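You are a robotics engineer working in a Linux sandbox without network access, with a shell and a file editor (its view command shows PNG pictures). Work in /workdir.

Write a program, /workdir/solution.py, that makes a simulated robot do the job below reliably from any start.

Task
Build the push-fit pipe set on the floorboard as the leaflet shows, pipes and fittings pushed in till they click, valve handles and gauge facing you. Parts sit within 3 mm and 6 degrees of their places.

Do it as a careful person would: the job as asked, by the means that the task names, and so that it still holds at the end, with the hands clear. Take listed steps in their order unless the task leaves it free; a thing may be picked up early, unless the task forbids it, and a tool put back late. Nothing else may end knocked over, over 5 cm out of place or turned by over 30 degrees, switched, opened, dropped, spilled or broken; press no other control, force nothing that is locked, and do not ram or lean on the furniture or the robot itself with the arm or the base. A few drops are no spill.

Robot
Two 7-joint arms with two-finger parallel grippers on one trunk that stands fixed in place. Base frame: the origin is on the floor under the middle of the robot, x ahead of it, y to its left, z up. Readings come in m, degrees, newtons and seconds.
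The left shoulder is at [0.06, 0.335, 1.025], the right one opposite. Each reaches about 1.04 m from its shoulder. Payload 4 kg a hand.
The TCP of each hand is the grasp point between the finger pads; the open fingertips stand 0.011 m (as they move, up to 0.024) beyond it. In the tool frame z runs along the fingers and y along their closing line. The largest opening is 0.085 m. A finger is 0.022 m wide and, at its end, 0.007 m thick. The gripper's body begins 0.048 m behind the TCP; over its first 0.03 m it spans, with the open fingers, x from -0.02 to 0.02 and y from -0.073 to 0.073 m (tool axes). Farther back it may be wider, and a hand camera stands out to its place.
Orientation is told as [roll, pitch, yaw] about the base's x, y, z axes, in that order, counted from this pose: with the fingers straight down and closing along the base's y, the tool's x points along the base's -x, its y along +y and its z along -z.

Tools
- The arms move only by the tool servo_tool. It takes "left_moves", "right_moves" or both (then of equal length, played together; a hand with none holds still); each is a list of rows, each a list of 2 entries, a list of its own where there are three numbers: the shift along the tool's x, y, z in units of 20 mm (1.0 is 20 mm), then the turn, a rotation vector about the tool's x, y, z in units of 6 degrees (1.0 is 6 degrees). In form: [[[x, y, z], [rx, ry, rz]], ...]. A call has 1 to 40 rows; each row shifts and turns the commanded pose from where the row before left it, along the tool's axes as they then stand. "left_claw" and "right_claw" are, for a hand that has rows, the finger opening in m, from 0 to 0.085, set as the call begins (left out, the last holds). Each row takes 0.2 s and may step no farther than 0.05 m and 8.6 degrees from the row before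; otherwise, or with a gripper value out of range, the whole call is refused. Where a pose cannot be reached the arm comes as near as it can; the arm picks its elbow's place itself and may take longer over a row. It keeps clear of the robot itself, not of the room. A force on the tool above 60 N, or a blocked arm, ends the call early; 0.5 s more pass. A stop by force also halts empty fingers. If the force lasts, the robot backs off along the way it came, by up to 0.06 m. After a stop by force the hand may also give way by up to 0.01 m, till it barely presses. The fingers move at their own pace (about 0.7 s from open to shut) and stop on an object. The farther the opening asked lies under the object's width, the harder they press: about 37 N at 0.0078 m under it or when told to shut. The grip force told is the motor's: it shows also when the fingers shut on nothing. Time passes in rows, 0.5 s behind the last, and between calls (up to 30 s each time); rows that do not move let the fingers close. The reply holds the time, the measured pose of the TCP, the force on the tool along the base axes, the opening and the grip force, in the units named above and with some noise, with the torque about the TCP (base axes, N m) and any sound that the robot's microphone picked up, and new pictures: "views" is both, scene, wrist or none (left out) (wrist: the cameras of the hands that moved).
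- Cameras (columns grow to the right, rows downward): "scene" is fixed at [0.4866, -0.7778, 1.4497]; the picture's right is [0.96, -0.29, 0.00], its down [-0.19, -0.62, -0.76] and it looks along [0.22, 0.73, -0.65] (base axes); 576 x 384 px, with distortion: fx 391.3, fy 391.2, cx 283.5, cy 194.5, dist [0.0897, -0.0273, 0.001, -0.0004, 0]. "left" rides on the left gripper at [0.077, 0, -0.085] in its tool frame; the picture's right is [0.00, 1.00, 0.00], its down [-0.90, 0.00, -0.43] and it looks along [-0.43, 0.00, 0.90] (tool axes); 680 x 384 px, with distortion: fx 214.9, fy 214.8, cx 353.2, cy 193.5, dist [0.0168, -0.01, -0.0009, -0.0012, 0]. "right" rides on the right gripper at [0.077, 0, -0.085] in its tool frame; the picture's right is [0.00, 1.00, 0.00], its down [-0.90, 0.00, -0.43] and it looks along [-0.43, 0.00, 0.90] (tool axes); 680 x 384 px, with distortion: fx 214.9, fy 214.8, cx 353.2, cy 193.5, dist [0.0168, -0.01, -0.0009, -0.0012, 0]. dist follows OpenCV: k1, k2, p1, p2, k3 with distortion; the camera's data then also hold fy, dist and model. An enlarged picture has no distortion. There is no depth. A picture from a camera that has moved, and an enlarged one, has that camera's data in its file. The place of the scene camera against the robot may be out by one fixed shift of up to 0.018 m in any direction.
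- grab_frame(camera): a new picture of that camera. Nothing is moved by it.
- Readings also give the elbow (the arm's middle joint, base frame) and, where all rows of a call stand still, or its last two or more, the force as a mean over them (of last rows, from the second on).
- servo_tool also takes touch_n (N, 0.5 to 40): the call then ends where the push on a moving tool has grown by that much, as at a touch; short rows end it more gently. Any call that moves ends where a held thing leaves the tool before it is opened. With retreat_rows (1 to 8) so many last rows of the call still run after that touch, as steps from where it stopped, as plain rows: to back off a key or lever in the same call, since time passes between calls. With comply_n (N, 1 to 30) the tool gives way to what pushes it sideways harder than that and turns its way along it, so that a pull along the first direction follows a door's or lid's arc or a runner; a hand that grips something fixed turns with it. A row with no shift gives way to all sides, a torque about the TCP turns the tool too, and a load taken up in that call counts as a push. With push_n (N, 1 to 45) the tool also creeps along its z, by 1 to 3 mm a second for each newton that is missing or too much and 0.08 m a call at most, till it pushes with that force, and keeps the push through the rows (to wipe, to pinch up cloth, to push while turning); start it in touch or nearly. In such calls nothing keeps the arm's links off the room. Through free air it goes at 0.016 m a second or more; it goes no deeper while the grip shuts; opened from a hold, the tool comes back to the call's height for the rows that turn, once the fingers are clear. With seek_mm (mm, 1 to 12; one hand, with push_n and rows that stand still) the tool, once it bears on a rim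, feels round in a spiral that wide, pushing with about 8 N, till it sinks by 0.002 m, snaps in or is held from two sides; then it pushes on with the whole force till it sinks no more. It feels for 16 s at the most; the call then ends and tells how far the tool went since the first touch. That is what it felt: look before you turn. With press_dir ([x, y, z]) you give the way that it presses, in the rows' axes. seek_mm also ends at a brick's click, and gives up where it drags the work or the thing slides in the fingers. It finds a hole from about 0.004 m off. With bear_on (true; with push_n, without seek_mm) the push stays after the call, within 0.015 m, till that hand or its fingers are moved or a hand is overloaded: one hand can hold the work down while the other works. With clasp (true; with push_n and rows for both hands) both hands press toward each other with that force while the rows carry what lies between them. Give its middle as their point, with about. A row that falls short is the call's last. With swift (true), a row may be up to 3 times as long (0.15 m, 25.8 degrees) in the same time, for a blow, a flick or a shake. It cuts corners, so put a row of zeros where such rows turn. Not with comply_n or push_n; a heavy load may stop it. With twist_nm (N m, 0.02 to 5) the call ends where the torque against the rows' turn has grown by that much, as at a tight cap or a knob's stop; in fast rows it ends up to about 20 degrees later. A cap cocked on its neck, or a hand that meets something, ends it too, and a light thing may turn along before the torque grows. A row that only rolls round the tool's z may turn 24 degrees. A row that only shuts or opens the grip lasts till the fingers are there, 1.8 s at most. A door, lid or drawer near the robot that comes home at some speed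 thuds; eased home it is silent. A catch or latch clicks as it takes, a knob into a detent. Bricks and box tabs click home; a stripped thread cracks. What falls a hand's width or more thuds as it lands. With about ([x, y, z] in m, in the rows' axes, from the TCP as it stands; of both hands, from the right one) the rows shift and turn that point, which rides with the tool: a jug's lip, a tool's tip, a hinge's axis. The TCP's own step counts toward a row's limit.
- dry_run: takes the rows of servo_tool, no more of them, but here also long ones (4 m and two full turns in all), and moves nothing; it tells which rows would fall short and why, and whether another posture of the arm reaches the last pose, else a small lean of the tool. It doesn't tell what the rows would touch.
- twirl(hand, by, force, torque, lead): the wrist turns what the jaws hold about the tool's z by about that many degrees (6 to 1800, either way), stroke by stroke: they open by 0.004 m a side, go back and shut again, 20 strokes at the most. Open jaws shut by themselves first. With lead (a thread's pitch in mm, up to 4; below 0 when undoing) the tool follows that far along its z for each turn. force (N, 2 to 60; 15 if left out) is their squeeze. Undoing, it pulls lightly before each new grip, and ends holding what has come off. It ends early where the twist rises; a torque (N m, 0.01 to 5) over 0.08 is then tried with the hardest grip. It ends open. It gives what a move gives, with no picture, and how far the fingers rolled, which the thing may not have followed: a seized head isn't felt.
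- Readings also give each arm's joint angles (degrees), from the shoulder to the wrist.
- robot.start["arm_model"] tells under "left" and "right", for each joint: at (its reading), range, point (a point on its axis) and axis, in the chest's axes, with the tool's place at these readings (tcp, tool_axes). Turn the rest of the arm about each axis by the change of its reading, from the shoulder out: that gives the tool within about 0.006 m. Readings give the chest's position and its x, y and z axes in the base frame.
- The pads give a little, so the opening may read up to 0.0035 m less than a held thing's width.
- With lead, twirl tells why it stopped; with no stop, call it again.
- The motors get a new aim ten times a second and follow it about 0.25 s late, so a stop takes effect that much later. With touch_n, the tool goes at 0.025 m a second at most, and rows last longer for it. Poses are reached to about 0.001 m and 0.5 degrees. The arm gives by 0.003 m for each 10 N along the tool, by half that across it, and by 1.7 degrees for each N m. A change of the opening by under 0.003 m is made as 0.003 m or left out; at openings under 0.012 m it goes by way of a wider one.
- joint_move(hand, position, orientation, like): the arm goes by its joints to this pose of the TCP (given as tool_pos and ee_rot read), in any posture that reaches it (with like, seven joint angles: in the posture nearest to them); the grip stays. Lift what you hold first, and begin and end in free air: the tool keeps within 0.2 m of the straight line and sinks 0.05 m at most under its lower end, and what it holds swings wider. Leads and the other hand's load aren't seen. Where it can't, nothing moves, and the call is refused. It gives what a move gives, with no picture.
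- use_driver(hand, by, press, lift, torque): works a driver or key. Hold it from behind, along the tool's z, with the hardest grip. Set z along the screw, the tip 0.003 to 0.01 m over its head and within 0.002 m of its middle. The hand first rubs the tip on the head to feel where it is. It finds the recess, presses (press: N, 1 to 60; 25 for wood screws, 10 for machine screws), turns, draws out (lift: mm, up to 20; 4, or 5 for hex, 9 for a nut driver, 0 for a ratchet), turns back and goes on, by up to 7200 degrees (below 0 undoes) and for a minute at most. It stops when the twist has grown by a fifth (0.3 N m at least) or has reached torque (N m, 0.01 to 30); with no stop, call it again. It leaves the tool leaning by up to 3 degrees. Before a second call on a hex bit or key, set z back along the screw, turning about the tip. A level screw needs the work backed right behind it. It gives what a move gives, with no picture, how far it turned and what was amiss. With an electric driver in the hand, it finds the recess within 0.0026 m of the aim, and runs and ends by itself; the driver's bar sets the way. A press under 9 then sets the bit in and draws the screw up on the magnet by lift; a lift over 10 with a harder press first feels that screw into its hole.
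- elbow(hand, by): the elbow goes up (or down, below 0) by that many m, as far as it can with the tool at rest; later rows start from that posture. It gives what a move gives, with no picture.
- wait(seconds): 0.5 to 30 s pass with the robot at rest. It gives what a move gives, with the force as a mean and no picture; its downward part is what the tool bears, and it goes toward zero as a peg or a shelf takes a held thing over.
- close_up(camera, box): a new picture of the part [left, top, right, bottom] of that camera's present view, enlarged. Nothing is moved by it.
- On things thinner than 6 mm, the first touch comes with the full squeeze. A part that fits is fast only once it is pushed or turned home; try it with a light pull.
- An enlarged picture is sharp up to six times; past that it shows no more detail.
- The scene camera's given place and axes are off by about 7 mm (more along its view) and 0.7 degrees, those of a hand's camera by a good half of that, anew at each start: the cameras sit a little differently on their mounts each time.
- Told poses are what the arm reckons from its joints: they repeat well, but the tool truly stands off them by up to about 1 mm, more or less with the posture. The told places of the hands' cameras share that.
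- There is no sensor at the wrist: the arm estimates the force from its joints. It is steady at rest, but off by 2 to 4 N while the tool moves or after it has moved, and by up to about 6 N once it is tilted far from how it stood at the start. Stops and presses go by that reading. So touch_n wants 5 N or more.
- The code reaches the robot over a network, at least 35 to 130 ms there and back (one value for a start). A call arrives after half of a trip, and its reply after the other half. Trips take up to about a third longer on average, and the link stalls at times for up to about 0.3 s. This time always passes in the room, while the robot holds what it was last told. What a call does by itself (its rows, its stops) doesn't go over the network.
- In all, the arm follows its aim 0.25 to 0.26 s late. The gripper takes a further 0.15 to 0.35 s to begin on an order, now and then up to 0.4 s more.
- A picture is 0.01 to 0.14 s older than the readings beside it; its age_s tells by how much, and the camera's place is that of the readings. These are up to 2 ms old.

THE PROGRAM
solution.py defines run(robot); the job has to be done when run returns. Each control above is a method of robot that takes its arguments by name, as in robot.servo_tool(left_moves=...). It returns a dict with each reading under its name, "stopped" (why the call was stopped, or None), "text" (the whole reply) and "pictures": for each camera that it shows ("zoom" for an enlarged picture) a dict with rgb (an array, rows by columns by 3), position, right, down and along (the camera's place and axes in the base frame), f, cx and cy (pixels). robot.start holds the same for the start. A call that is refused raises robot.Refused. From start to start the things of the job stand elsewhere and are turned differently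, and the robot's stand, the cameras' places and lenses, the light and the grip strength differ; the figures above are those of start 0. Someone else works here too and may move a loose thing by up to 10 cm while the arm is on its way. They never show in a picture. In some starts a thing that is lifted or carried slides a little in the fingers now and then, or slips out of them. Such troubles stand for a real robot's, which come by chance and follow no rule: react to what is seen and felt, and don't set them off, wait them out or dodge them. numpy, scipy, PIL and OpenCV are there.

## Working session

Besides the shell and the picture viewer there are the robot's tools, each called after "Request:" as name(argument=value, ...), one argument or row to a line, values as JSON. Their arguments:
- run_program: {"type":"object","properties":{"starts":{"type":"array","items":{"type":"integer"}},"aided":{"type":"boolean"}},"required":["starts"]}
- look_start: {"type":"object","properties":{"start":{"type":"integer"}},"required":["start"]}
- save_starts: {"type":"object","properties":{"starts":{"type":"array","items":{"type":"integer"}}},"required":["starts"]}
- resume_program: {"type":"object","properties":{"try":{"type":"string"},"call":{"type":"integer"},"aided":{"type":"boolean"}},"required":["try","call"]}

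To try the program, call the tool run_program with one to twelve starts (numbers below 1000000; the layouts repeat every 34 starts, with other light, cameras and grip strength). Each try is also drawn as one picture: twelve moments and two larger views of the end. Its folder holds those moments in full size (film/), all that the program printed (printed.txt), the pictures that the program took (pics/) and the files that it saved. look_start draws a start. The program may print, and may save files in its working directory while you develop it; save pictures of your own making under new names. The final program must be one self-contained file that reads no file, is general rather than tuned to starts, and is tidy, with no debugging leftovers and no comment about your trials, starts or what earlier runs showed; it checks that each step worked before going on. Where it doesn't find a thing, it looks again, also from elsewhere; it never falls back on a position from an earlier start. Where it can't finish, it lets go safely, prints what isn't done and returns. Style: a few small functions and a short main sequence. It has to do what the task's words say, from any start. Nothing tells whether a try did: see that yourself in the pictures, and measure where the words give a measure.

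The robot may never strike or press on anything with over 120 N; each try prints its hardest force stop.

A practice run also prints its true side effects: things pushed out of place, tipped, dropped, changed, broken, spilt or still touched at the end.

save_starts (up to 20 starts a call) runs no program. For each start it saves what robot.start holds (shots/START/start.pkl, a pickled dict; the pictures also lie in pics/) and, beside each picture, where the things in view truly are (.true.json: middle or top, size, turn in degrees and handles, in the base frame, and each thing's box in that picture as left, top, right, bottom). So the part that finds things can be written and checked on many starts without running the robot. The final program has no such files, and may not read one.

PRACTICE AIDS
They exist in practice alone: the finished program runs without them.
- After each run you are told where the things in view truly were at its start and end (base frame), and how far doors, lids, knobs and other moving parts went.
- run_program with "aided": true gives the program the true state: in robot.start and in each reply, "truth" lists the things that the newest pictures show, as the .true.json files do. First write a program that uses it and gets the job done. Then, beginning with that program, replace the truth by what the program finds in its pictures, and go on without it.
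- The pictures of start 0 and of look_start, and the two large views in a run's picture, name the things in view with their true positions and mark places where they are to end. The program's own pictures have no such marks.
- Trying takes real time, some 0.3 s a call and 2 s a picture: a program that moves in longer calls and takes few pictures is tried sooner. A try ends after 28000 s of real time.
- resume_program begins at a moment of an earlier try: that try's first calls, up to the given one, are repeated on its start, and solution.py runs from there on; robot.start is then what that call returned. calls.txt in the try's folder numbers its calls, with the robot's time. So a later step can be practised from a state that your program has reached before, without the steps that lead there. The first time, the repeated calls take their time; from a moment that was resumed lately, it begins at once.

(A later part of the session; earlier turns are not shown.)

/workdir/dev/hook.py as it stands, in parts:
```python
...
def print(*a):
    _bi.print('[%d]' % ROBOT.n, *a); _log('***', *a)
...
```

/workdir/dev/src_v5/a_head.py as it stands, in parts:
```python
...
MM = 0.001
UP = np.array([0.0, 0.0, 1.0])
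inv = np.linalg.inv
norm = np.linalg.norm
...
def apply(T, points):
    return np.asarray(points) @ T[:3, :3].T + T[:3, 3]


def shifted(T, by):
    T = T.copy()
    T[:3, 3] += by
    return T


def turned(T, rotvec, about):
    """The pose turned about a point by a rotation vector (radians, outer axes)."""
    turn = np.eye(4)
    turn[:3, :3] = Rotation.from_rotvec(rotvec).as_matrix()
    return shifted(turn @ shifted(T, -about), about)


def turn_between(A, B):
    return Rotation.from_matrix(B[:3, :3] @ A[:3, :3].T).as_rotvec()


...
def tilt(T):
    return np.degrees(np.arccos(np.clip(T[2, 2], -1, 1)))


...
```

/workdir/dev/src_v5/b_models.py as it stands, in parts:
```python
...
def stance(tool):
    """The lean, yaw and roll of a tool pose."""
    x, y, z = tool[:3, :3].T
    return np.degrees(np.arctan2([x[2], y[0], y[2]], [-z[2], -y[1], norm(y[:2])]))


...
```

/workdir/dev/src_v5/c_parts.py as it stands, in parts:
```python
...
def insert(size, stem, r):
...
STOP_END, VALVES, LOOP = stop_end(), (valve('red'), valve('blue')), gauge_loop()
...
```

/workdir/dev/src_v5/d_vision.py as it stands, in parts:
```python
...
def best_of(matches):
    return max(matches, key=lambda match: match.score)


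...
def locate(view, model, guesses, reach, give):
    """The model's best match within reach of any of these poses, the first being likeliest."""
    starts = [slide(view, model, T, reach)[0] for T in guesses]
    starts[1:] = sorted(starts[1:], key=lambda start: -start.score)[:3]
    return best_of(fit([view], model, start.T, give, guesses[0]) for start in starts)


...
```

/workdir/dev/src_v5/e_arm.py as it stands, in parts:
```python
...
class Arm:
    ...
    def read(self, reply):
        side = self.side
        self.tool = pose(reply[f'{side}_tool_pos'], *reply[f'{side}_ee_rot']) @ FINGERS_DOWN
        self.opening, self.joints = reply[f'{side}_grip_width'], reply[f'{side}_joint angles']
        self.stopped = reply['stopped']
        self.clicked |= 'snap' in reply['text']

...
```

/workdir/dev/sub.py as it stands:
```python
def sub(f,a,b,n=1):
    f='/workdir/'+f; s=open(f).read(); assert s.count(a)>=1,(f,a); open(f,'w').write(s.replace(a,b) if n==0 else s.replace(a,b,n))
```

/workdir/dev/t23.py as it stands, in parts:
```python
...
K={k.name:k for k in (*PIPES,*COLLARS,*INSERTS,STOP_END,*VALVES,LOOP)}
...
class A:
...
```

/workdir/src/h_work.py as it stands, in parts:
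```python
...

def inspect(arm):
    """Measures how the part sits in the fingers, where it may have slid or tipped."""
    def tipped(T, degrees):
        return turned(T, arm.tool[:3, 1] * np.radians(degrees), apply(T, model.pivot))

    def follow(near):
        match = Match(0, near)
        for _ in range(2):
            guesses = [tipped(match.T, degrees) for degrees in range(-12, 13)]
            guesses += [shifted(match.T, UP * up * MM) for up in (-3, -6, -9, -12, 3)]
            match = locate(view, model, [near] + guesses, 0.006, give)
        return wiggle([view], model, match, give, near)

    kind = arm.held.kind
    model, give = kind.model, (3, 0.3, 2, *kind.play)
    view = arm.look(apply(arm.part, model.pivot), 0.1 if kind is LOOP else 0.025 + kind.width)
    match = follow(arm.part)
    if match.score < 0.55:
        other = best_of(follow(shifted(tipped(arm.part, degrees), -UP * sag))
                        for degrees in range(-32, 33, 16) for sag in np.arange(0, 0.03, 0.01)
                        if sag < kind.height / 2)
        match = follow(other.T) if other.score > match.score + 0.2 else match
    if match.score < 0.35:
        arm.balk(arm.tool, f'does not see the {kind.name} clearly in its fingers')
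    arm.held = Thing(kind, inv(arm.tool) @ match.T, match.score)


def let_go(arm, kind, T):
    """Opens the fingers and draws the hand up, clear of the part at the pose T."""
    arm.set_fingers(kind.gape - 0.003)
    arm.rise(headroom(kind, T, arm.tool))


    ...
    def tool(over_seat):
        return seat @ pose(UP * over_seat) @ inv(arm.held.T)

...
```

```bash
cd /workdir && cat src/g_plan.py; cat dev/t23.py; cat dev/t24.py
```

```text
# ---------------------------------------------------------------- choosing a grasp

LEANS = 25, 35, 45, 15, 55, 5
HEADINGS = sorted(range(-90, 91, 15), key=abs)
SWEEP = 0.06  # how far the fingers go when they push a part along

Plan = namedtuple('Plan', 'cost arm T grasp aim', defaults=[None] * 4)


def cheapest(plans, extra, best=Plan(np.inf)):
    """The plan that costs least, with an extra cost that is reckoned only where it may matter."""
    for plan in sorted(plans, key=lambda plan: plan.cost):
        if plan.cost < best.cost:
            plan = plan._replace(cost=plan.cost + extra(plan))
            best = plan if plan.cost < best.cost else best
    return best


def over(value, limit=0):
    return max(0, value - limit)


def strain(arm, tool):
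    """Grows where the arm, coming down to this pose, is stretched, folded or twisted."""
    lean, yaw, roll = stance(tool)
    wrist = apply(tool, (0, 0, -0.31)) - arm.shoulder
    far = max(norm(wrist), norm(wrist + UP * 0.1))
    reach = over(far, 0.69) + 8 * over(far, 0.73) + over(0.3, norm(wrist))
    balks = sum(norm(T[:2, 3] - tool[:2, 3]) < 0.1 and angle_between(T, tool) < 20
                for T in arm.balked)
    return (reach / 0.004 + abs(yaw) / 30 + over(abs(yaw), 105) + abs(roll) / 8
            + 5 * (over(lean, 70.5) + over(-40.5, lean)) + over(0, lean) / 15 + 4 * balks)


def cramp(bench, points, tool, opening, margin):
    """Grows where the hand, coming down to this pose, gets near the bench or the points."""
    lowest = apply(tool, hand_points(opening))[:, 2].min()
    points = points[(points[:, 2] > lowest) & (norm(points - tool[:3, 3], axis=1) < 0.33)]
    room = min(clearance(shifted(tool, UP * up), opening, points) for up in (0, 0.01, 0.02, 0.04))
    return (over(margin, room) + 4 * over(0.002, room) + 5 * over(bench.top + 0.001, lowest)) / MM


def seating(bench, arm, step, grasp):
    """The best of the poses that the part may have in its seat, when it is held by this grasp."""
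    kind, points = step.kind, bench.build.skin
    poses = [bench.board @ step.seat @ pose(yaw=yaw) for yaw in HEADINGS[:1 if kind.faces else 7]]
    return cheapest((Plan(strain(arm, T @ grasp), arm, T, grasp) for T in poses), lambda plan:
                    cramp(bench, points, shifted(plan.T, UP * kind.drop) @ grasp, kind.gape, 0.004))


def spins(T):
    """Turns round a part's axis, beginning with one at which the pads close level."""
    return heading(T[2, :3] + (0.01, 0, 0)) + np.arange(0, 360, 15)


def direct_plans(bench, step, thing):
    """The ways to take a standing part such that it can be fitted as it is held."""
    kind = thing.kind
    yaws = (0, -30, 30) if kind in VALVES else (0,)
    for arm, lean, grip, yaw in product(bench.arms, LEANS, kind.grips, yaws):
        tool = leaning((0, 0, 0), lean)
        corner = apply(tool, (-0.011, 0, fingertip(kind.width)))
        grasp = pose(yaw=yaw) @ shifted(tool, ((lean - 40) / 5 * MM, 0, grip) - corner)
        cost = (0.4 * LEANS.index(lean) + 1.5 * (grip > kind.grips[0])
                + 5 * abs(arm.shoulder[1] - thing.T[1, 3]) + seating(bench, arm, step, grasp).cost)
        for spin in [0] if kind.faces else spins(thing.T):
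            T = thing.T @ pose(yaw=spin)
            yield Plan(cost + strain(arm, T @ grasp), arm, T, grasp, 'fit')


def resting_poses(kind, grasp):
    """The turns in which a part so held may be put down, each with the work that it leaves."""
    square = pose(yaw=-90 - heading(grasp[:3, 1]))
    for tip, yaw in product(range(-70, 71, 10) if kind in COLLARS else (0, -90, 90), HEADINGS):
        R = pose(yaw=yaw) @ pose(pitch=tip) @ square
        if kind in COLLARS:
            yield abs(tip) / 10, R
        elif tip:
            yield 10 + abs(heading(-R[:3, 2])) / 10 + 9 * kind.faces * over(0, R[2, 0]), R
        else:
            yield kind.faces * over(abs(heading(R[:3, 0])), 30) / 10, R


def rescue_plans(bench, thing):
    """The ways to take a part of any tilt, in order to put it down better."""
    kind, T = thing.kind, thing.T
    holds = [kind.model.pivot, kind.middle, 2 * kind.middle - kind.model.pivot]
    for spin, lean in product((0, 180) if kind is LOOP else spins(T), range(-180, 180, 10)):
        turn = pose(yaw=spin) @ leaning((0, 0, 0), lean)
        if (np.abs(stance(T @ turn) - (15, 0, 0)) > (55.4, 105, 25)).any():
            continue
        pad = np.array([0, 0, fingertip(kind.width) - 0.012])
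        to_corner = np.array([-0.011 * np.sign((T @ turn)[2, 0]), 0, 0.012])
        for arm in bench.arms:
            spot = apply(bench.board, (-0.1, 0.25 * arm.outward, -0.03))
            left = min(work + strain(arm, shifted(R @ turn, spot))
                       for work, R in resting_poses(kind, turn))
            left += 5 * abs(arm.shoulder[1] - T[1, 3])
            for (i, hold), share in product(enumerate(holds[:1 if kind is LOOP else 3]),
                                            (0, 0.4, 0.6, 0.75)):
                grasp = shifted(turn, hold - apply(turn, pad + share * to_corner))
                cost = 8 + left + i + 4 * share + strain(arm, T @ grasp)
                yield Plan(cost, arm, T, grasp, 'right')


def sweep_plans(bench, points, thing, reluctance):
    """The ways to push a part along, with the shut fingers set behind it, at T, facing it."""
    axis = apply(thing.T, np.outer((0, 1, 2), thing.kind.middle))
    for course in range(0, 360, 15):
        T = pose(middle_of(thing), yaw=course)
        x, y, z = apply(inv(T), skin_of(thing)).T
        T = T @ pose((x[np.abs(y) < 0.015].min() - 0.016, 0, 0.6 * z.min()))
        path = np.vstack([axis + share * SWEEP * T[:3, 0] for share in (0.2, 0.5, 0.9)])[:, :2]
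        gaps = norm(path[:, None] - points[:, :2], axis=2).min(1)
        beyond = np.maximum(np.abs(path - bench.board[:2, 3] + (0.05, 0)) - (0.09, 0.5), 0)
        cost = reluctance + np.mean(0.3 / (gaps + 0.005) + beyond.sum(1) / 0.002)
        for arm, lean, yaw in product(bench.arms, range(-30, 61, 15), HEADINGS):
            tool = leaning(T[:3, 3] + UP * abs(lean) / 7 * MM, lean, yaw) @ pose(UP * -fingertip(0))
            yield Plan(cost + strain(arm, tool) + abs(lean) / 30, arm, T, inv(T) @ tool, 'sweep')


def gape(kind, plan):
    """How wide the fingers are set for this plan."""
    return {'fit': kind.gape, 'right': kind.gape - 0.008, 'sweep': 0}[plan.aim]


def plan_for(bench, step, thing, reluctance):
    """Whether the thing is best taken to be fitted or to be righted, or swept free, and how."""
    def extra(plan):
        tool, opening = plan.T @ plan.grasp, gape(thing.kind, plan)
        if plan.aim != 'sweep':
            return cramp(bench, points, tool, opening, 0.007)
        tools = [shifted(tool, share * SWEEP * plan.T[:3, 0]) for share in (0, 0.5, 1)]
        return (cramp(bench, skin_of(thing), tool, opening, 0.002)
                + max(cramp(bench, others, T, opening, 0.004) for T in tools))

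    points, others = bench.obstacles(), bench.obstacles(but=thing)
    best = cheapest(direct_plans(bench, step, thing) if tilt(thing.T) < 30 else [], extra)
    if best.cost > 15:
        best = cheapest(rescue_plans(bench, thing), extra, best)
    if best.aim != 'fit' and best.cost > reluctance:
        best = cheapest(sweep_plans(bench, others, thing, reluctance), extra, best)
    return best


def resting_place(bench, arm):
    """The pose, on a free spot of the bench, in which the held part is best put down."""
    kind, grasp, points, plans = arm.held.kind, inv(arm.held.T), bench.obstacles(), []
    spots = apply(bench.board, [(x, y * arm.outward, 0.001 - BOARD_HEIGHT)
                                for x in (-0.11, -0.07, -0.02) for y in np.arange(0, 0.5, 0.06)])
    tolls = [over(0.06 + kind.size / 2, norm(points[:, :2] - spot[:2], axis=1).min()) / 0.003
             + norm(spot - arm.part[:3, 3]) / 0.15 + (bench.board[0, 3] - spot[0]) / 0.05
             for spot in spots]
    for work, R in resting_poses(kind, grasp):
        foot = apply(R, kind.model.skin)[:, 2].min()
        fall = over(foot, apply(R @ grasp, hand_points(kind.width))[:, 2].min() - 0.002)
        for spot, toll in zip(spots, tolls):
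            T = shifted(R, spot - apply(R, kind.middle) * (1, 1, 0) + UP * (fall - foot))
            plans.append(Plan(work + toll + fall / MM + strain(arm, T @ grasp), arm, T, grasp))
    return cheapest(plans, lambda plan: cramp(bench, points, plan.T @ grasp, kind.gape, 0.015)).T
"""inspect on collected cases: t23.py cases.pk [filter]"""
exec(open('/workdir/dev/lib.py').read())
from multiprocessing import Pool
K={k.name:k for k in (*PIPES,*COLLARS,*INSERTS,STOP_END,*VALVES,LOOP)}
def mk(v): return View({**v[0],'rgb':cv2.imdecode(v[0]['rgb'],1)},*v[1:])
E=[e for f in sys.argv[1].split(',') for e in ld(f) if e['who']=='inspect' and (len(sys.argv)<3 or any(a in e['name']+' %s:%d'%(e['d'],e['n']) for a in sys.argv[2].split(',')))]
class A:
    def __init__(s,e,T): s.tool,s.v=e['tool'],mk(e['view']); s.held=Thing(K[e['name']],inv(s.tool)@T,1); s.part=T
    def look(s,*a): return s.v
    def balk(s,*a): pass
def one(e):
    cv2.setNumThreads(1); k=K[e['name']]; a=A(e,e['T']); inspect(a); T=a.tool@a.held.T
    D=inv(e['T'])@T; r=np.degrees(Rotation.from_matrix(D[:3,:3]).as_rotvec()); D0=inv(e['T'])@e['res']; r0=np.degrees(Rotation.from_matrix(D0[:3,:3]).as_rotvec())
    t=e['truth']; err=(apply(T,k.middle+([-0.007,0,0] if k in VALVES else 0))-t['centre'])*1000 if t else np.zeros(3)
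    txt='%s %d %-14s l%.0f score %.2f (%.2f) foot %s r %s (old %s %s) tilt %.1f true %s err %s'%(e['d'],e['n'],k.name,stance(a.tool)[0],a.held.score,e['score'],np.round(D[:3,3]*1000,1),np.round(r,1),np.round(D0[:3,3]*1000,1),np.round(r0,1),tilt(T),t and t['tilt'],np.round(err,1))
    return txt,label(draw({'rgb':a.v.rgb},a.v,k.model,T)[:,148:532].copy(),'%s %d %.2f'%(e['d'],e['n'],a.held.score)),r,err,a.held.score,D[:3,3]*1000,r0,D0[:3,3]*1000
if __name__=='__main__':
    with Pool(2) as p: R=p.map(one,E,1)
    B=[r for r in R if len(R)<9 or np.abs(r[2]).max()>1.2 or np.abs(r[3]).max()>2 or r[4]<0.5 or np.abs(r[6]).max()>1.2]
    for r in B: print(r[0])
    print(len(R),'rms turn',np.std([r[2] for r in R],0),'old',np.std([r[6] for r in R],0),'foot',np.std([r[5] for r in R],0),'old',np.std([r[7] for r in R],0),'err',np.std([r[3] for r in R],0),'score %.2f'%np.mean([r[4] for r in R]))
    if B: sheet([r[1] for r in B[:12]],4,scale=0.9)
"""inspect from disturbed priors: t24.py cases.pk [filter]"""
exec(open('/workdir/dev/t23.py').read().split("def one")[0])
ref={}
for e in E:
    e['ref']=e['res']
E=[e for e in E if not (e['d']=='031_start68' and e['n']>100) and not (e['d']=='031_start71' and e['n'] in (122,125))][::int(__import__('os').environ.get('STEP',1))]
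def one(e):
    cv2.setNumThreads(1); k=K[e['name']]; rnd=np.random.default_rng(e['n']+len(e['d'])); out=[]
    for big in (0,1):
        T=e['res']; tip,up,dx=rnd.uniform((-9,-2,-3),(9,8,3)) if big else rnd.uniform((-3,-1,-1),(3,3,1))
        T0=shifted(turned(T,e['tool'][:3,1]*np.radians(tip),apply(T,k.model.pivot)),np.array([dx,0,up])*MM)
        a=A(e,T0); t0=time.process_time(); inspect(a); dt=time.process_time()-t0; D=inv(T)@a.tool@a.held.T
        out.append((k.name.split()[-1],big,norm(D[:2,3])*1000,D[2,3]*1000,tilt(D),a.held.score,e['score'],dt,e['d'],e['n'],tip,up,dx))
    return out
if __name__=='__main__':
    with Pool(2) as p: R=sum(p.map(one,E,1),[])
    for name in dict.fromkeys(r[0] for r in R):
        for big in (0,1):
            S=np.array([r[2:8] for r in R if r[0]==name and r[1]==big])
            print('%-7s big %d n %3d foot>1.2mm %2d >2.5 %2d  median foot %.2f tilt %.1f  tilt>3 %2d  dz>2 %2d  score lost>0.1 %2d time %.1f'%(name,big,len(S),(S[:,0]>1.2).sum(),(S[:,0]>2.5).sum(),np.median(S[:,0]),np.median(S[:,2]),(S[:,2]>3).sum(),(abs(S[:,1])>2).sum(),(S[:,4]-S[:,3]>0.1).sum(),S[:,5].mean()))
    pickle.dump(R,open('/tmp/t24.pk','wb'))
```

```bash
cd /workdir && export OMP_NUM_THREADS=1 OPENBLAS_NUM_THREADS=1 && cat dev/sub.py dev/lib.py | head -60 && python - <<'E'
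import sys; sys.path.insert(0,'dev')
from sub import sub
sub('src/h_work.py','''        for _ in range(2):
            guesses = [tipped(match.T, degrees) for degrees in range(-12, 13)]
            guesses += [shifted(match.T, UP * up * MM) for up in (-3, -6, -9, -12, 3)]
            match = locate(view, model, [near] + guesses, 0.006, give)
''','''        for _ in range(2):
            guesses = [tipped(match.T, degrees) for degrees in range(-12, 13)]
            guesses += [shifted(match.T, UP * up * MM) for up in range(-15, 16, 2)]
            match = locate(view, model, [near] + guesses, 0.006, give)
''')
E
time python dev/t28.py dev/insp031.pk
```

```text
def sub(f,a,b,n=1):
    f='/workdir/'+f; s=open(f).read(); assert s.count(a)>=1,(f,a); open(f,'w').write(s.replace(a,b) if n==0 else s.replace(a,b,n))
import glob,pickle,sys,time,json
for f in sorted(glob.glob(__import__('os').environ.get('SRC','/workdir/src')+'/*.py')): exec(compile(open(f).read(),f,'exec'))
np.set_printoptions(precision=3,suppress=True,linewidth=170)
def ld(f): return pickle.load(open(f,'rb'))
def TT(p,R): T=np.eye(4); T[:3,:3]=R; T[:3,3]=p; return T
def draw(pic,view,model,T,col=(0,255,0),im=None):
    im=pic['rgb'][:384,:680,::-1].copy() if im is None else im
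    px,n=view.trace(view.outline(model,T),T)
    for u in px: cv2.circle(im,tuple(np.round(u*8).astype(int)),8,col,-1,cv2.LINE_AA,3)
    return im
def sheet(ims,n,out='/workdir/pics/m.png',scale=1):
    H=max(i.shape[0] for i in ims);W=max(i.shape[1] for i in ims)
    ims=[np.pad(i,((0,H-i.shape[0]),(0,W-i.shape[1]),(0,0))) for i in ims]
    while len(ims)%n: ims.append(np.zeros_like(ims[0]))
    m=np.vstack([np.hstack(ims[i:i+n]) for i in range(0,len(ims),n)])
    cv2.imwrite(out,cv2.resize(m,None,fx=scale,fy=scale,interpolation=cv2.INTER_AREA) if scale!=1 else m)
def label(im,t): cv2.putText(im,t,(3,14),0,0.5,(0,0,0),3); cv2.putText(im,t,(3,14),0,0.5,(0,255,255),1); return im
def show(T): return 'at %s rpy %s'%(np.round(T[:3,3]*1000,2),np.round(Rotation.from_matrix(T[:3,:3]).as_euler('xyz',degrees=True),2))
def records(d):
    out=[]
    with open(f'/workdir/runs/{d}/rec.pk','rb') as f:
        while True:
            try: out.append(pickle.load(f))
            except (EOFError,pickle.UnpicklingError): return out
def decoded(r):
    r=dict(r); r['pictures']={c:{**p,'rgb':cv2.imdecode(p['rgb'],1)} for c,p in r['pictures'].items()}; return r
def tru(r,name):
    return [(t['centre'],t['yaw'],t.get('tilt'),t['foot_top_z']) for t in (r.get('truth') or []) if name in t['name']]
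pipe    slid up   n   9 foot>1.2mm  2 >2.5  1  tilt>3  0  dz>3  3  score lost>0.1  4 min score 0.45 time 3.6
pipe    little    n   9 foot>1.2mm  0 >2.5  0  tilt>3  0  dz>3  0  score lost>0.1  1 min score 0.68 time 0.6
pipe    slid down n   9 foot>1.2mm  1 >2.5  1  tilt>3  1  dz>3  2  score lost>0.1  3 min score 0.55 time 3.8
end     slid up   n   7 foot>1.2mm  1 >2.5  0  tilt>3  1  dz>3  1  score lost>0.1  2 min score 0.50 time 2.2
end     little    n   7 foot>1.2mm  0 >2.5  0  tilt>3  0  dz>3  0  score lost>0.1  0 min score 0.77 time 0.6
end     slid down n   7 foot>1.2mm  1 >2.5  0  tilt>3  1  dz>3  0  score lost>0.1  2 min score 0.64 time 1.4
valve   slid up   n   7 foot>1.2mm  0 >2.5  0  tilt>3  0  dz>3  0  score lost>0.1  0 min score 0.72 time 1.5
valve   little    n   7 foot>1.2mm  0 >2.5  0  tilt>3  0  dz>3  0  score lost>0.1  0 min score 0.72 time 1.5
valve   slid down n   7 foot>1.2mm  0 >2.5  0  tilt>3  0  dz>3  0  score lost>0.1  0 min score 0.70 time 1.5
loop    slid up   n  16 foot>1.2mm  9 >2.5  3  tilt>3  0  dz>3 13  score lost>0.1 13 min score 0.56 time 1.3
loop    little    n  16 foot>1.2mm  6 >2.5  1  tilt>3  1  dz>3  0  score lost>0.1  1 min score 0.66 time 1.3
loop    slid down n  16 foot>1.2mm  9 >2.5  1  tilt>3  0  dz>3  6  score lost>0.1  7 min score 0.62 time 7.8
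real	2m41.203s
user	4m59.355s
sys	0m0.213s
```

```bash
cd /workdir && export OMP_NUM_THREADS=1 OPENBLAS_NUM_THREADS=1 && python - <<'E'
import sys; sys.path.insert(0,'dev')
from sub import sub
sub('src/h_work.py','''            guesses += [shifted(match.T, UP * up * MM) for up in range(-15, 16, 2)]
''','''            guesses += [shifted(match.T, UP * up * MM) for up in (-3, -6, -9, -12, 3)]
''')
sub('src/h_work.py','''    match = follow(arm.part)
    if match.score < 0.55:
        other = best_of(follow(shifted(tipped(arm.part, degrees), -UP * sag))
                        for degrees in range(-32, 33, 16) for sag in np.arange(0, 0.03, 0.01)
                        if sag < kind.height / 2)
        match = follow(other.T) if other.score > match.score + 0.2 else match
''','''    match = follow(arm.part)
    for doubt, tips, margin in ((0.7, [0], 0.08), (0.55, (-32, -16, 16, 32), 0.2)):
        if match.score < doubt:
            other = best_of(follow(shifted(tipped(arm.part, degrees), UP * up)) for degrees in tips
                            for up in (0.01, 0, -0.01, -0.02) if abs(up) < kind.height / 2)
            match = follow(other.T) if other.score > match.score + margin else match
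''')
E
time python dev/t28.py dev/insp031.pk
```

```text
pipe    slid up   n   9 foot>1.2mm  0 >2.5  0  tilt>3  0  dz>3  0  score lost>0.1  1 min score 0.69 time 2.5
pipe    little    n   9 foot>1.2mm  0 >2.5  0  tilt>3  0  dz>3  0  score lost>0.1  1 min score 0.68 time 0.8
pipe    slid down n   9 foot>1.2mm  1 >2.5  1  tilt>3  1  dz>3  0  score lost>0.1  1 min score 0.68 time 1.9
end     slid up   n   7 foot>1.2mm  0 >2.5  0  tilt>3  0  dz>3  0  score lost>0.1  0 min score 0.69 time 1.9
end     little    n   7 foot>1.2mm  0 >2.5  0  tilt>3  0  dz>3  0  score lost>0.1  0 min score 0.76 time 0.5
end     slid down n   7 foot>1.2mm  0 >2.5  0  tilt>3  0  dz>3  0  score lost>0.1  1 min score 0.70 time 1.3
valve   slid up   n   7 foot>1.2mm  0 >2.5  0  tilt>3  0  dz>3  0  score lost>0.1  0 min score 0.67 time 4.4
valve   little    n   7 foot>1.2mm  0 >2.5  0  tilt>3  0  dz>3  0  score lost>0.1  0 min score 0.72 time 1.3
valve   slid down n   7 foot>1.2mm  0 >2.5  0  tilt>3  0  dz>3  0  score lost>0.1  0 min score 0.71 time 1.3
loop    slid up   n  16 foot>1.2mm  7 >2.5  3  tilt>3  0  dz>3  7  score lost>0.1  4 min score 0.72 time 3.6
loop    little    n  16 foot>1.2mm  6 >2.5  1  tilt>3  1  dz>3  1  score lost>0.1  1 min score 0.66 time 2.1
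loop    slid down n  16 foot>1.2mm  6 >2.5  1  tilt>3  0  dz>3  1  score lost>0.1  2 min score 0.71 time 4.7
real	2m27.529s
user	4m50.400s
sys	0m0.204s
```

```bash
cd /workdir && export OMP_NUM_THREADS=1 OPENBLAS_NUM_THREADS=1 && cat > dev/t29.py <<'E'
"""loop inspect details"""
exec(open('/workdir/dev/t23.py').read().split("def one")[0])
E=[e for e in E if e['score']>0.65 and 'loop' in e['name']]
def one(e):
    cv2.setNumThreads(1); k=K[e['name']]; rnd=np.random.default_rng(e['n']+len(e['d'])); out=[]
    for big in (-1,0,1):
        T=e['res']; tip,up,dx=rnd.uniform((-7,6*big-1,-2),(7,15*big+1,2)) if big>=0 else rnd.uniform((-7,-14,-2),(7,-6,2))
        T0=shifted(turned(T,e['tool'][:3,1]*np.radians(tip),apply(T,k.model.pivot)),np.array([dx,0,up])*MM)
        a=A(e,T0); inspect(a); D=inv(T)@a.tool@a.held.T
        out.append('%s %3d lean %2.0f prior tip %5.1f up %5.1f dx %4.1f -> foot %s turn %s score %.2f (%.2f)'%(e['d'],e['n'],stance(a.tool)[0],tip,up,dx,np.round(D[:3,3]*1000,1),np.round(np.degrees(turn_between(np.eye(4),D)),1),a.held.score,e['score']))
    return out
if __name__=='__main__':
    with Pool(2) as p: print('\n'.join(sum(p.map(one,E,1),[])))
E
time python dev/t29.py dev/insp031.pk
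```

```text
031_start69 398 lean 35 prior tip  -2.7 up -11.2 dx -2.0 -> foot [ 1.2  0.9 -8.6] turn [ 0.6 -1.2 -0.1] score 0.72 (0.82)
031_start69 398 lean 35 prior tip   5.2 up  -0.6 dx -1.8 -> foot [ 0.1  0.1 -0. ] turn [ 0. -0.  0.] score 0.82 (0.82)
031_start69 398 lean 35 prior tip  -2.3 up  15.9 dx  0.2 -> foot [-0.   0.1  0. ] turn [0. 0. 0.] score 0.82 (0.82)
031_start69 401 lean 35 prior tip   2.8 up -10.0 dx -1.4 -> foot [-0.   0.1 -7.9] turn [0.  0.  0.1] score 0.74 (0.81)
031_start69 401 lean 35 prior tip  -5.5 up   0.3 dx  1.8 -> foot [-2.3 -0.   0.1] turn [0.  1.3 0. ] score 0.81 (0.81)
031_start69 401 lean 35 prior tip   1.9 up   5.3 dx  1.1 -> foot [-0.  -0.1  0.5] turn [-0.   0.1  0.1] score 0.81 (0.81)
031_start70 398 lean 35 prior tip  -2.7 up -11.2 dx -2.0 -> foot [-3.4  0.  -0.2] turn [ 0.   1.8 -0. ] score 0.78 (0.78)
031_start70 398 lean 35 prior tip   5.2 up  -0.6 dx -1.8 -> foot [ 1.9 -0.2  0.1] turn [-0.1 -1.  -0.1] score 0.69 (0.78)
031_start70 398 lean 35 prior tip  -2.3 up  15.9 dx  0.2 -> foot [ 0.  -2.   0.1] turn [-1.3 -0.  -0.1] score 0.76 (0.78)
031_start70 401 lean 34 prior tip   2.8 up -10.0 dx -1.4 -> foot [ 0.  -0.4  0. ] turn [-0.3 -0.  -0.1] score 0.75 (0.77)
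031_start70 401 lean 34 prior tip  -5.5 up   0.3 dx  1.8 -> foot [-6.   0.  -0.4] turn [0.  3.2 0.2] score 0.80 (0.77)
031_start70 401 lean 34 prior tip   1.9 up   5.3 dx  1.1 -> foot [-0.  -1.2  0.4] turn [-0.8  0.  -0. ] score 0.75 (0.77)
031_start71 410 lean 35 prior tip  -4.4 up -12.4 dx -0.9 -> foot [ 0.  -0.4  0.1] turn [-0.2  0.   0. ] score 0.77 (0.77)
031_start71 410 lean 35 prior tip   4.7 up  -0.8 dx -1.6 -> foot [ 1.9 -0.1  0.1] turn [-0.1 -1.   0.1] score 0.66 (0.77)
031_start71 410 lean 35 prior tip   5.4 up  15.0 dx -0.6 -> foot [ 0.  -0.1  0.1] turn [-0.1 -0.   0.1] score 0.76 (0.77)
031_start71 413 lean 34 prior tip   3.4 up -12.0 dx -0.9 -> foot [ 0.3 -0.  -9.3] turn [-0.  -0.7 -0.1] score 0.72 (0.84)
031_start71 413 lean 34 prior tip   4.1 up   0.3 dx -0.9 -> foot [ 0.4 -0.2 -5.9] turn [ 0.  -0.7 -0.1] score 0.77 (0.84)
031_start71 413 lean 34 prior tip   4.5 up   9.2 dx  1.1 -> foot [-0. -0.  0.] turn [-0.  0.  0.] score 0.84 (0.84)
031_start72 405 lean 35 prior tip  -7.0 up -10.1 dx -1.0 -> foot [2.4 0.1 0.4] turn [ 0.  -1.3 -0.1] score 0.75 (0.78)
031_start72 405 lean 35 prior tip   1.3 up  -0.7 dx  1.1 -> foot [2.4 0.  0.3] turn [-0.  -1.3 -0. ] score 0.70 (0.78)
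031_start72 405 lean 35 prior tip  -0.6 up  13.6 dx -0.9 -> foot [-2.4  0.  -0. ] turn [0.  1.3 0. ] score 0.84 (0.78)
031_start72 408 lean 36 prior tip   6.7 up  -7.7 dx -0.1 -> foot [2.3 0.1 0.2] turn [ 0.  -1.2  0.1] score 0.81 (0.81)
031_start72 408 lean 36 prior tip  -4.8 up  -0.0 dx -0.5 -> foot [ 2.2 -0.   0.2] turn [-0.  -1.2  0.1] score 0.81 (0.81)
031_start72 408 lean 36 prior tip   3.9 up   8.8 dx -1.0 -> foot [2.3 0.  0.2] turn [ 0.  -1.2  0.1] score 0.82 (0.81)
031_start74 402 lean 35 prior tip  -6.4 up -10.1 dx -1.9 -> foot [ 0.  -1.1 -8.3] turn [-0.6 -0.  -0. ] score 0.80 (0.89)
031_start74 402 lean 35 prior tip  -5.9 up   1.0 dx  1.2 -> foot [-0.  -0.   0.2] turn [-0.  0. -0.] score 0.88 (0.89)
031_start74 402 lean 35 prior tip  -5.0 up   7.3 dx -0.4 -> foot [-5.5 -0.   0.6] turn [-0.  3. -0.] score 0.78 (0.89)
031_start74 405 lean 35 prior tip  -7.0 up -10.1 dx -1.0 -> foot [-2.  -0.2 -8.6] turn [ 0.   0.5 -0.1] score 0.77 (0.84)
031_start74 405 lean 35 prior tip   1.3 up  -0.7 dx  1.1 -> foot [ 0.   0.  -0.1] turn [ 0. -0.  0.] score 0.84 (0.84)
031_start74 405 lean 35 prior tip  -0.6 up  13.6 dx -0.9 -> foot [-1.6  0.  13.2] turn [-0.   0.4 -0.1] score 0.71 (0.84)
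031_start76 512 lean  0 prior tip  -6.9 up  -6.1 dx -0.6 -> foot [-5.2  0.5  1.6] turn [0.2 2.3 0.7] score 0.73 (0.73)
031_start76 512 lean  0 prior tip   1.3 up   0.4 dx -1.2 -> foot [-0.3  0.   0.1] turn [0.  0.1 0.1] score 0.74 (0.73)
031_start76 512 lean  0 prior tip  -2.8 up  13.9 dx -1.6 -> foot [-0.4  0.   0.1] turn [0.  0.2 0. ] score 0.74 (0.73)
031_start76 569 lean -30 prior tip  -6.4 up -13.2 dx -1.8 -> foot [ 0.  -0.1 -0. ] turn [-0.  -0.   0.1] score 0.82 (0.82)
031_start76 569 lean -30 prior tip   3.2 up   0.8 dx -1.8 -> foot [-0.1  0.4 -0.8] turn [ 0.5 -1.  -0.3] score 0.72 (0.82)
031_start76 569 lean -30 prior tip  -0.4 up   7.2 dx  0.0 -> foot [ 0.  -0.2  0.1] turn [-0.1  0.1  0.2] score 0.82 (0.82)
031_start76 590 lean 35 prior tip   4.6 up -14.0 dx  0.7 -> foot [ -0.   -0.3 -12.1] turn [-0.4 -0.   0.1] score 0.74 (0.86)
031_start76 590 lean 35 prior tip   4.1 up   0.8 dx  0.4 -> foot [0. 0. 0.] turn [ 0. -0.  0.] score 0.86 (0.86)
031_start76 590 lean 35 prior tip   1.2 up  14.9 dx -0.8 -> foot [-0.  0.  0.] turn [0. 0. 0.] score 0.87 (0.86)
031_start76 593 lean 35 prior tip  -3.8 up -13.9 dx -2.0 -> foot [ -0.2  -0.4 -11.4] turn [-0.4  0.1  0.1] score 0.73 (0.86)
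031_start76 593 lean 35 prior tip  -3.5 up   0.8 dx -0.8 -> foot [-0.   0.   0.1] turn [0. 0. 0.] score 0.87 (0.86)
031_start76 593 lean 35 prior tip   6.5 up  10.4 dx  2.0 -> foot [ 0.  0. -0.] turn [ 0. -0.  0.] score 0.86 (0.86)
031_start77 404 lean 35 prior tip   3.8 up  -8.1 dx  1.3 -> foot [-0.  -0.2  0.1] turn [-0.1  0.  -0. ] score 0.83 (0.84)
031_start77 404 lean 35 prior tip   0.7 up   0.7 dx  1.4 -> foot [ 0.  -0.3  0.1] turn [-0.2  0.  -0. ] score 0.83 (0.84)
031_start77 404 lean 35 prior tip   3.3 up  14.8 dx  1.7 -> foot [-0.  -0.2  0.2] turn [-0.2  0.  -0. ] score 0.83 (0.84)
031_start77 407 lean 35 prior tip  -2.5 up  -6.1 dx -1.1 -> foot [-5.  -0.  -0.8] turn [-0.   2.6 -0.1] score 0.84 (0.86)
031_start77 407 lean 35 prior tip  -2.9 up   0.8 dx  1.6 -> foot [-0.  -0.1  0.1] turn [-0.  0.  0.] score 0.87 (0.86)
031_start77 407 lean 35 prior tip   3.1 up  15.3 dx -1.8 -> foot [ 0.  -0.1 -0. ] turn [-0. -0.  0.] score 0.86 (0.86)
real	1m21.022s
user	2m37.785s
sys	0m0.180s
```

```bash
cd /workdir && export OMP_NUM_THREADS=1 OPENBLAS_NUM_THREADS=1 && ls -la dev/insp*.pk && sed -i 's/((0.7, \[0\], 0.08)/((0.8, [0], 0.06)/' src/h_work.py && cat > dev/t30.py <<'E'
"""new inspect against the former one, on undisturbed cases"""
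exec(open('/workdir/dev/t23.py').read().split("def one")[0])
import os
old={}; exec(''.join(open(f).read() for f in sorted(glob.glob('/workdir/dev/src_v5/*.py'))),old)
src=open('/workdir/dev/src_v5/h_work.py').read(); src=src[src.index('def inspect'):src.index('def let_go')].replace('def inspect','def inspect0'); exec(src)
E=E[::int(os.environ.get('STEP',1))]
def one(e):
    cv2.setNumThreads(1); k=K[e['name']]; out=[]
    for f in (inspect0,inspect):
        a=A(e,e['T']); t0=time.process_time(); f(a); T=a.tool@a.held.T; t=e['truth']
        err=(apply(T,k.middle+([-0.007,0,0] if k in VALVES else 0))-t['centre'])*1000 if t else np.zeros(3)
        out.append((T,a.held.score,err,time.process_time()-t0))
    D=inv(out[0][0])@out[1][0]
    txt='%s %d %-14s score %.2f -> %.2f foot %s tilt %.1f -> %.1f (true %s) err %s -> %s'%(e['d'],e['n'],k.name,out[0][1],out[1][1],np.round(D[:3,3]*1000,1),tilt(out[0][0]),tilt(out[1][0]),t and t['tilt'],np.round(out[0][2],1),np.round(out[1][2],1))
    return norm(D[:3,3])>1e-4,txt,out[0][3],out[1][3]
if __name__=='__main__':
    with Pool(2) as p: R=p.map(one,E,1)
    for r in R:
        if r[0]: print(r[1])
    print(len(R),'changed',sum(r[0] for r in R),'time',np.mean([r[2:] for r in R],0))
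E
time STEP=2 timeout 560 python dev/t30.py dev/insp034.pk,dev/inspbig.pk,dev/insp105.pk
```

```text
-rw-r--r-- 1 agent agent 131970590 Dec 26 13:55 dev/insp031.pk
-rw-r--r-- 1 agent agent  51314110 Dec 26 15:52 dev/insp034.pk
-rw-r--r-- 1 agent agent    699331 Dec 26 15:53 dev/insp105.pk
-rw-r--r-- 1 agent agent   6924730 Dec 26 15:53 dev/inspbig.pk
035_start105 1030 gauge loop     score 0.87 -> 0.71 foot [19.9  0.7 10.6] tilt 18.0 -> 5.4 (true None) err [0. 0. 0.] -> [0. 0. 0.]
035_start105 1030 gauge loop     score 0.87 -> 0.71 foot [19.9  0.7 10.6] tilt 18.0 -> 5.4 (true None) err [0. 0. 0.] -> [0. 0. 0.]
71 changed 2 time [1.799 2.004]
real	2m19.348s
user	4m31.252s
sys	0m0.592s
```

```bash
cd /workdir && export OMP_NUM_THREADS=1 OPENBLAS_NUM_THREADS=1 && python - <<'E'
import sys; sys.path.insert(0,'dev')
from sub import sub
s=open('src/h_work.py').read()
a=s[s.index("    for doubt, tips, margin in"):s.index("    if match.score < 0.35:")]
sub('src/h_work.py',a,'''    if match.score < 0.8:
        other = best_of(follow(shifted(tipped(arm.part, degrees), UP * up))
                        for degrees in (range(-32, 33, 16) if match.score < 0.55 else [0])
                        for up in (0.01, 0, -0.01, -0.02) if abs(up) < kind.height / 2)
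        match = follow(other.T) if 1 - other.score < 0.7 * (1 - match.score) else match
''')
E
time timeout 570 python dev/t30.py dev/insp034.pk,dev/inspbig.pk,dev/insp105.pk
```

```text
142 changed 0 time [1.817 2.503]
real	5m12.012s
user	10m15.693s
sys	0m1.012s
```

```bash
cd /workdir && export OMP_NUM_THREADS=1 OPENBLAS_NUM_THREADS=1 && time timeout 570 python dev/t28.py dev/insp031.pk
```

```text
pipe    slid up   n   9 foot>1.2mm  1 >2.5  1  tilt>3  1  dz>3  0  score lost>0.1  0 min score 0.69 time 8.7
pipe    little    n   9 foot>1.2mm  0 >2.5  0  tilt>3  0  dz>3  0  score lost>0.1  1 min score 0.68 time 1.6
pipe    slid down n   9 foot>1.2mm  1 >2.5  1  tilt>3  1  dz>3  0  score lost>0.1  0 min score 0.69 time 4.5
end     slid up   n   7 foot>1.2mm  0 >2.5  0  tilt>3  0  dz>3  0  score lost>0.1  0 min score 0.69 time 6.0
end     little    n   7 foot>1.2mm  0 >2.5  0  tilt>3  0  dz>3  0  score lost>0.1  0 min score 0.76 time 1.1
end     slid down n   7 foot>1.2mm  0 >2.5  0  tilt>3  0  dz>3  0  score lost>0.1  0 min score 0.70 time 3.6
valve   slid up   n   7 foot>1.2mm  0 >2.5  0  tilt>3  0  dz>3  0  score lost>0.1  0 min score 0.67 time 12.4
valve   little    n   7 foot>1.2mm  0 >2.5  0  tilt>3  0  dz>3  0  score lost>0.1  0 min score 0.72 time 6.3
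valve   slid down n   7 foot>1.2mm  0 >2.5  0  tilt>3  0  dz>3  0  score lost>0.1  0 min score 0.71 time 6.3
loop    slid up   n  16 foot>1.2mm  5 >2.5  4  tilt>3  0  dz>3  2  score lost>0.1  2 min score 0.61 time 7.4
loop    little    n  16 foot>1.2mm  6 >2.5  1  tilt>3  1  dz>3  1  score lost>0.1  1 min score 0.66 time 4.2
loop    slid down n  16 foot>1.2mm  4 >2.5  0  tilt>3  0  dz>3  1  score lost>0.1  1 min score 0.65 time 9.2
real	6m2.949s
user	11m55.699s
sys	0m0.270s
```

```bash
cd /workdir && export OMP_NUM_THREADS=1 OPENBLAS_NUM_THREADS=1 && time STEP=2 timeout 575 python dev/t30.py dev/insp031.pk
```

```text
137 changed 0 time [0.646 2.052]
real	3m9.447s
user	6m11.834s
sys	0m1.041s
```

```bash
cd /workdir && cp -r src dev/src_v6 && cat src/*.py > solution.py && awk 'length>100' solution.py | wc -l && python -m py_compile solution.py && grep -n -i -E "truth|open\(|pickle|start [0-9]|trial|debug" solution.py; python - <<'E'
import ast,re,collections
s=open('/workdir/solution.py').read(); t=ast.parse(s)
names=[n.name for n in ast.walk(t) if isinstance(n,(ast.FunctionDef,ast.ClassDef))]
for n in t.body:
    if isinstance(n,ast.Assign): names+=[x.id for tt in n.targets for x in ast.walk(tt) if isinstance(x,ast.Name)]
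    if isinstance(n,(ast.Import,ast.ImportFrom)): names+=[a.asname or a.name for a in n.names]
print('unused:',[n for n in names if len(re.findall(r'\b'+n+r'\b',s))<2])
E
md5sum solution.py; df -h /workdir | tail -1
```

```text
0
unused: ['run']
9c170991445e2d4ba8c9e8253db8b3bd  solution.py
/dev/vda        252G   12G   70G  15% /
```

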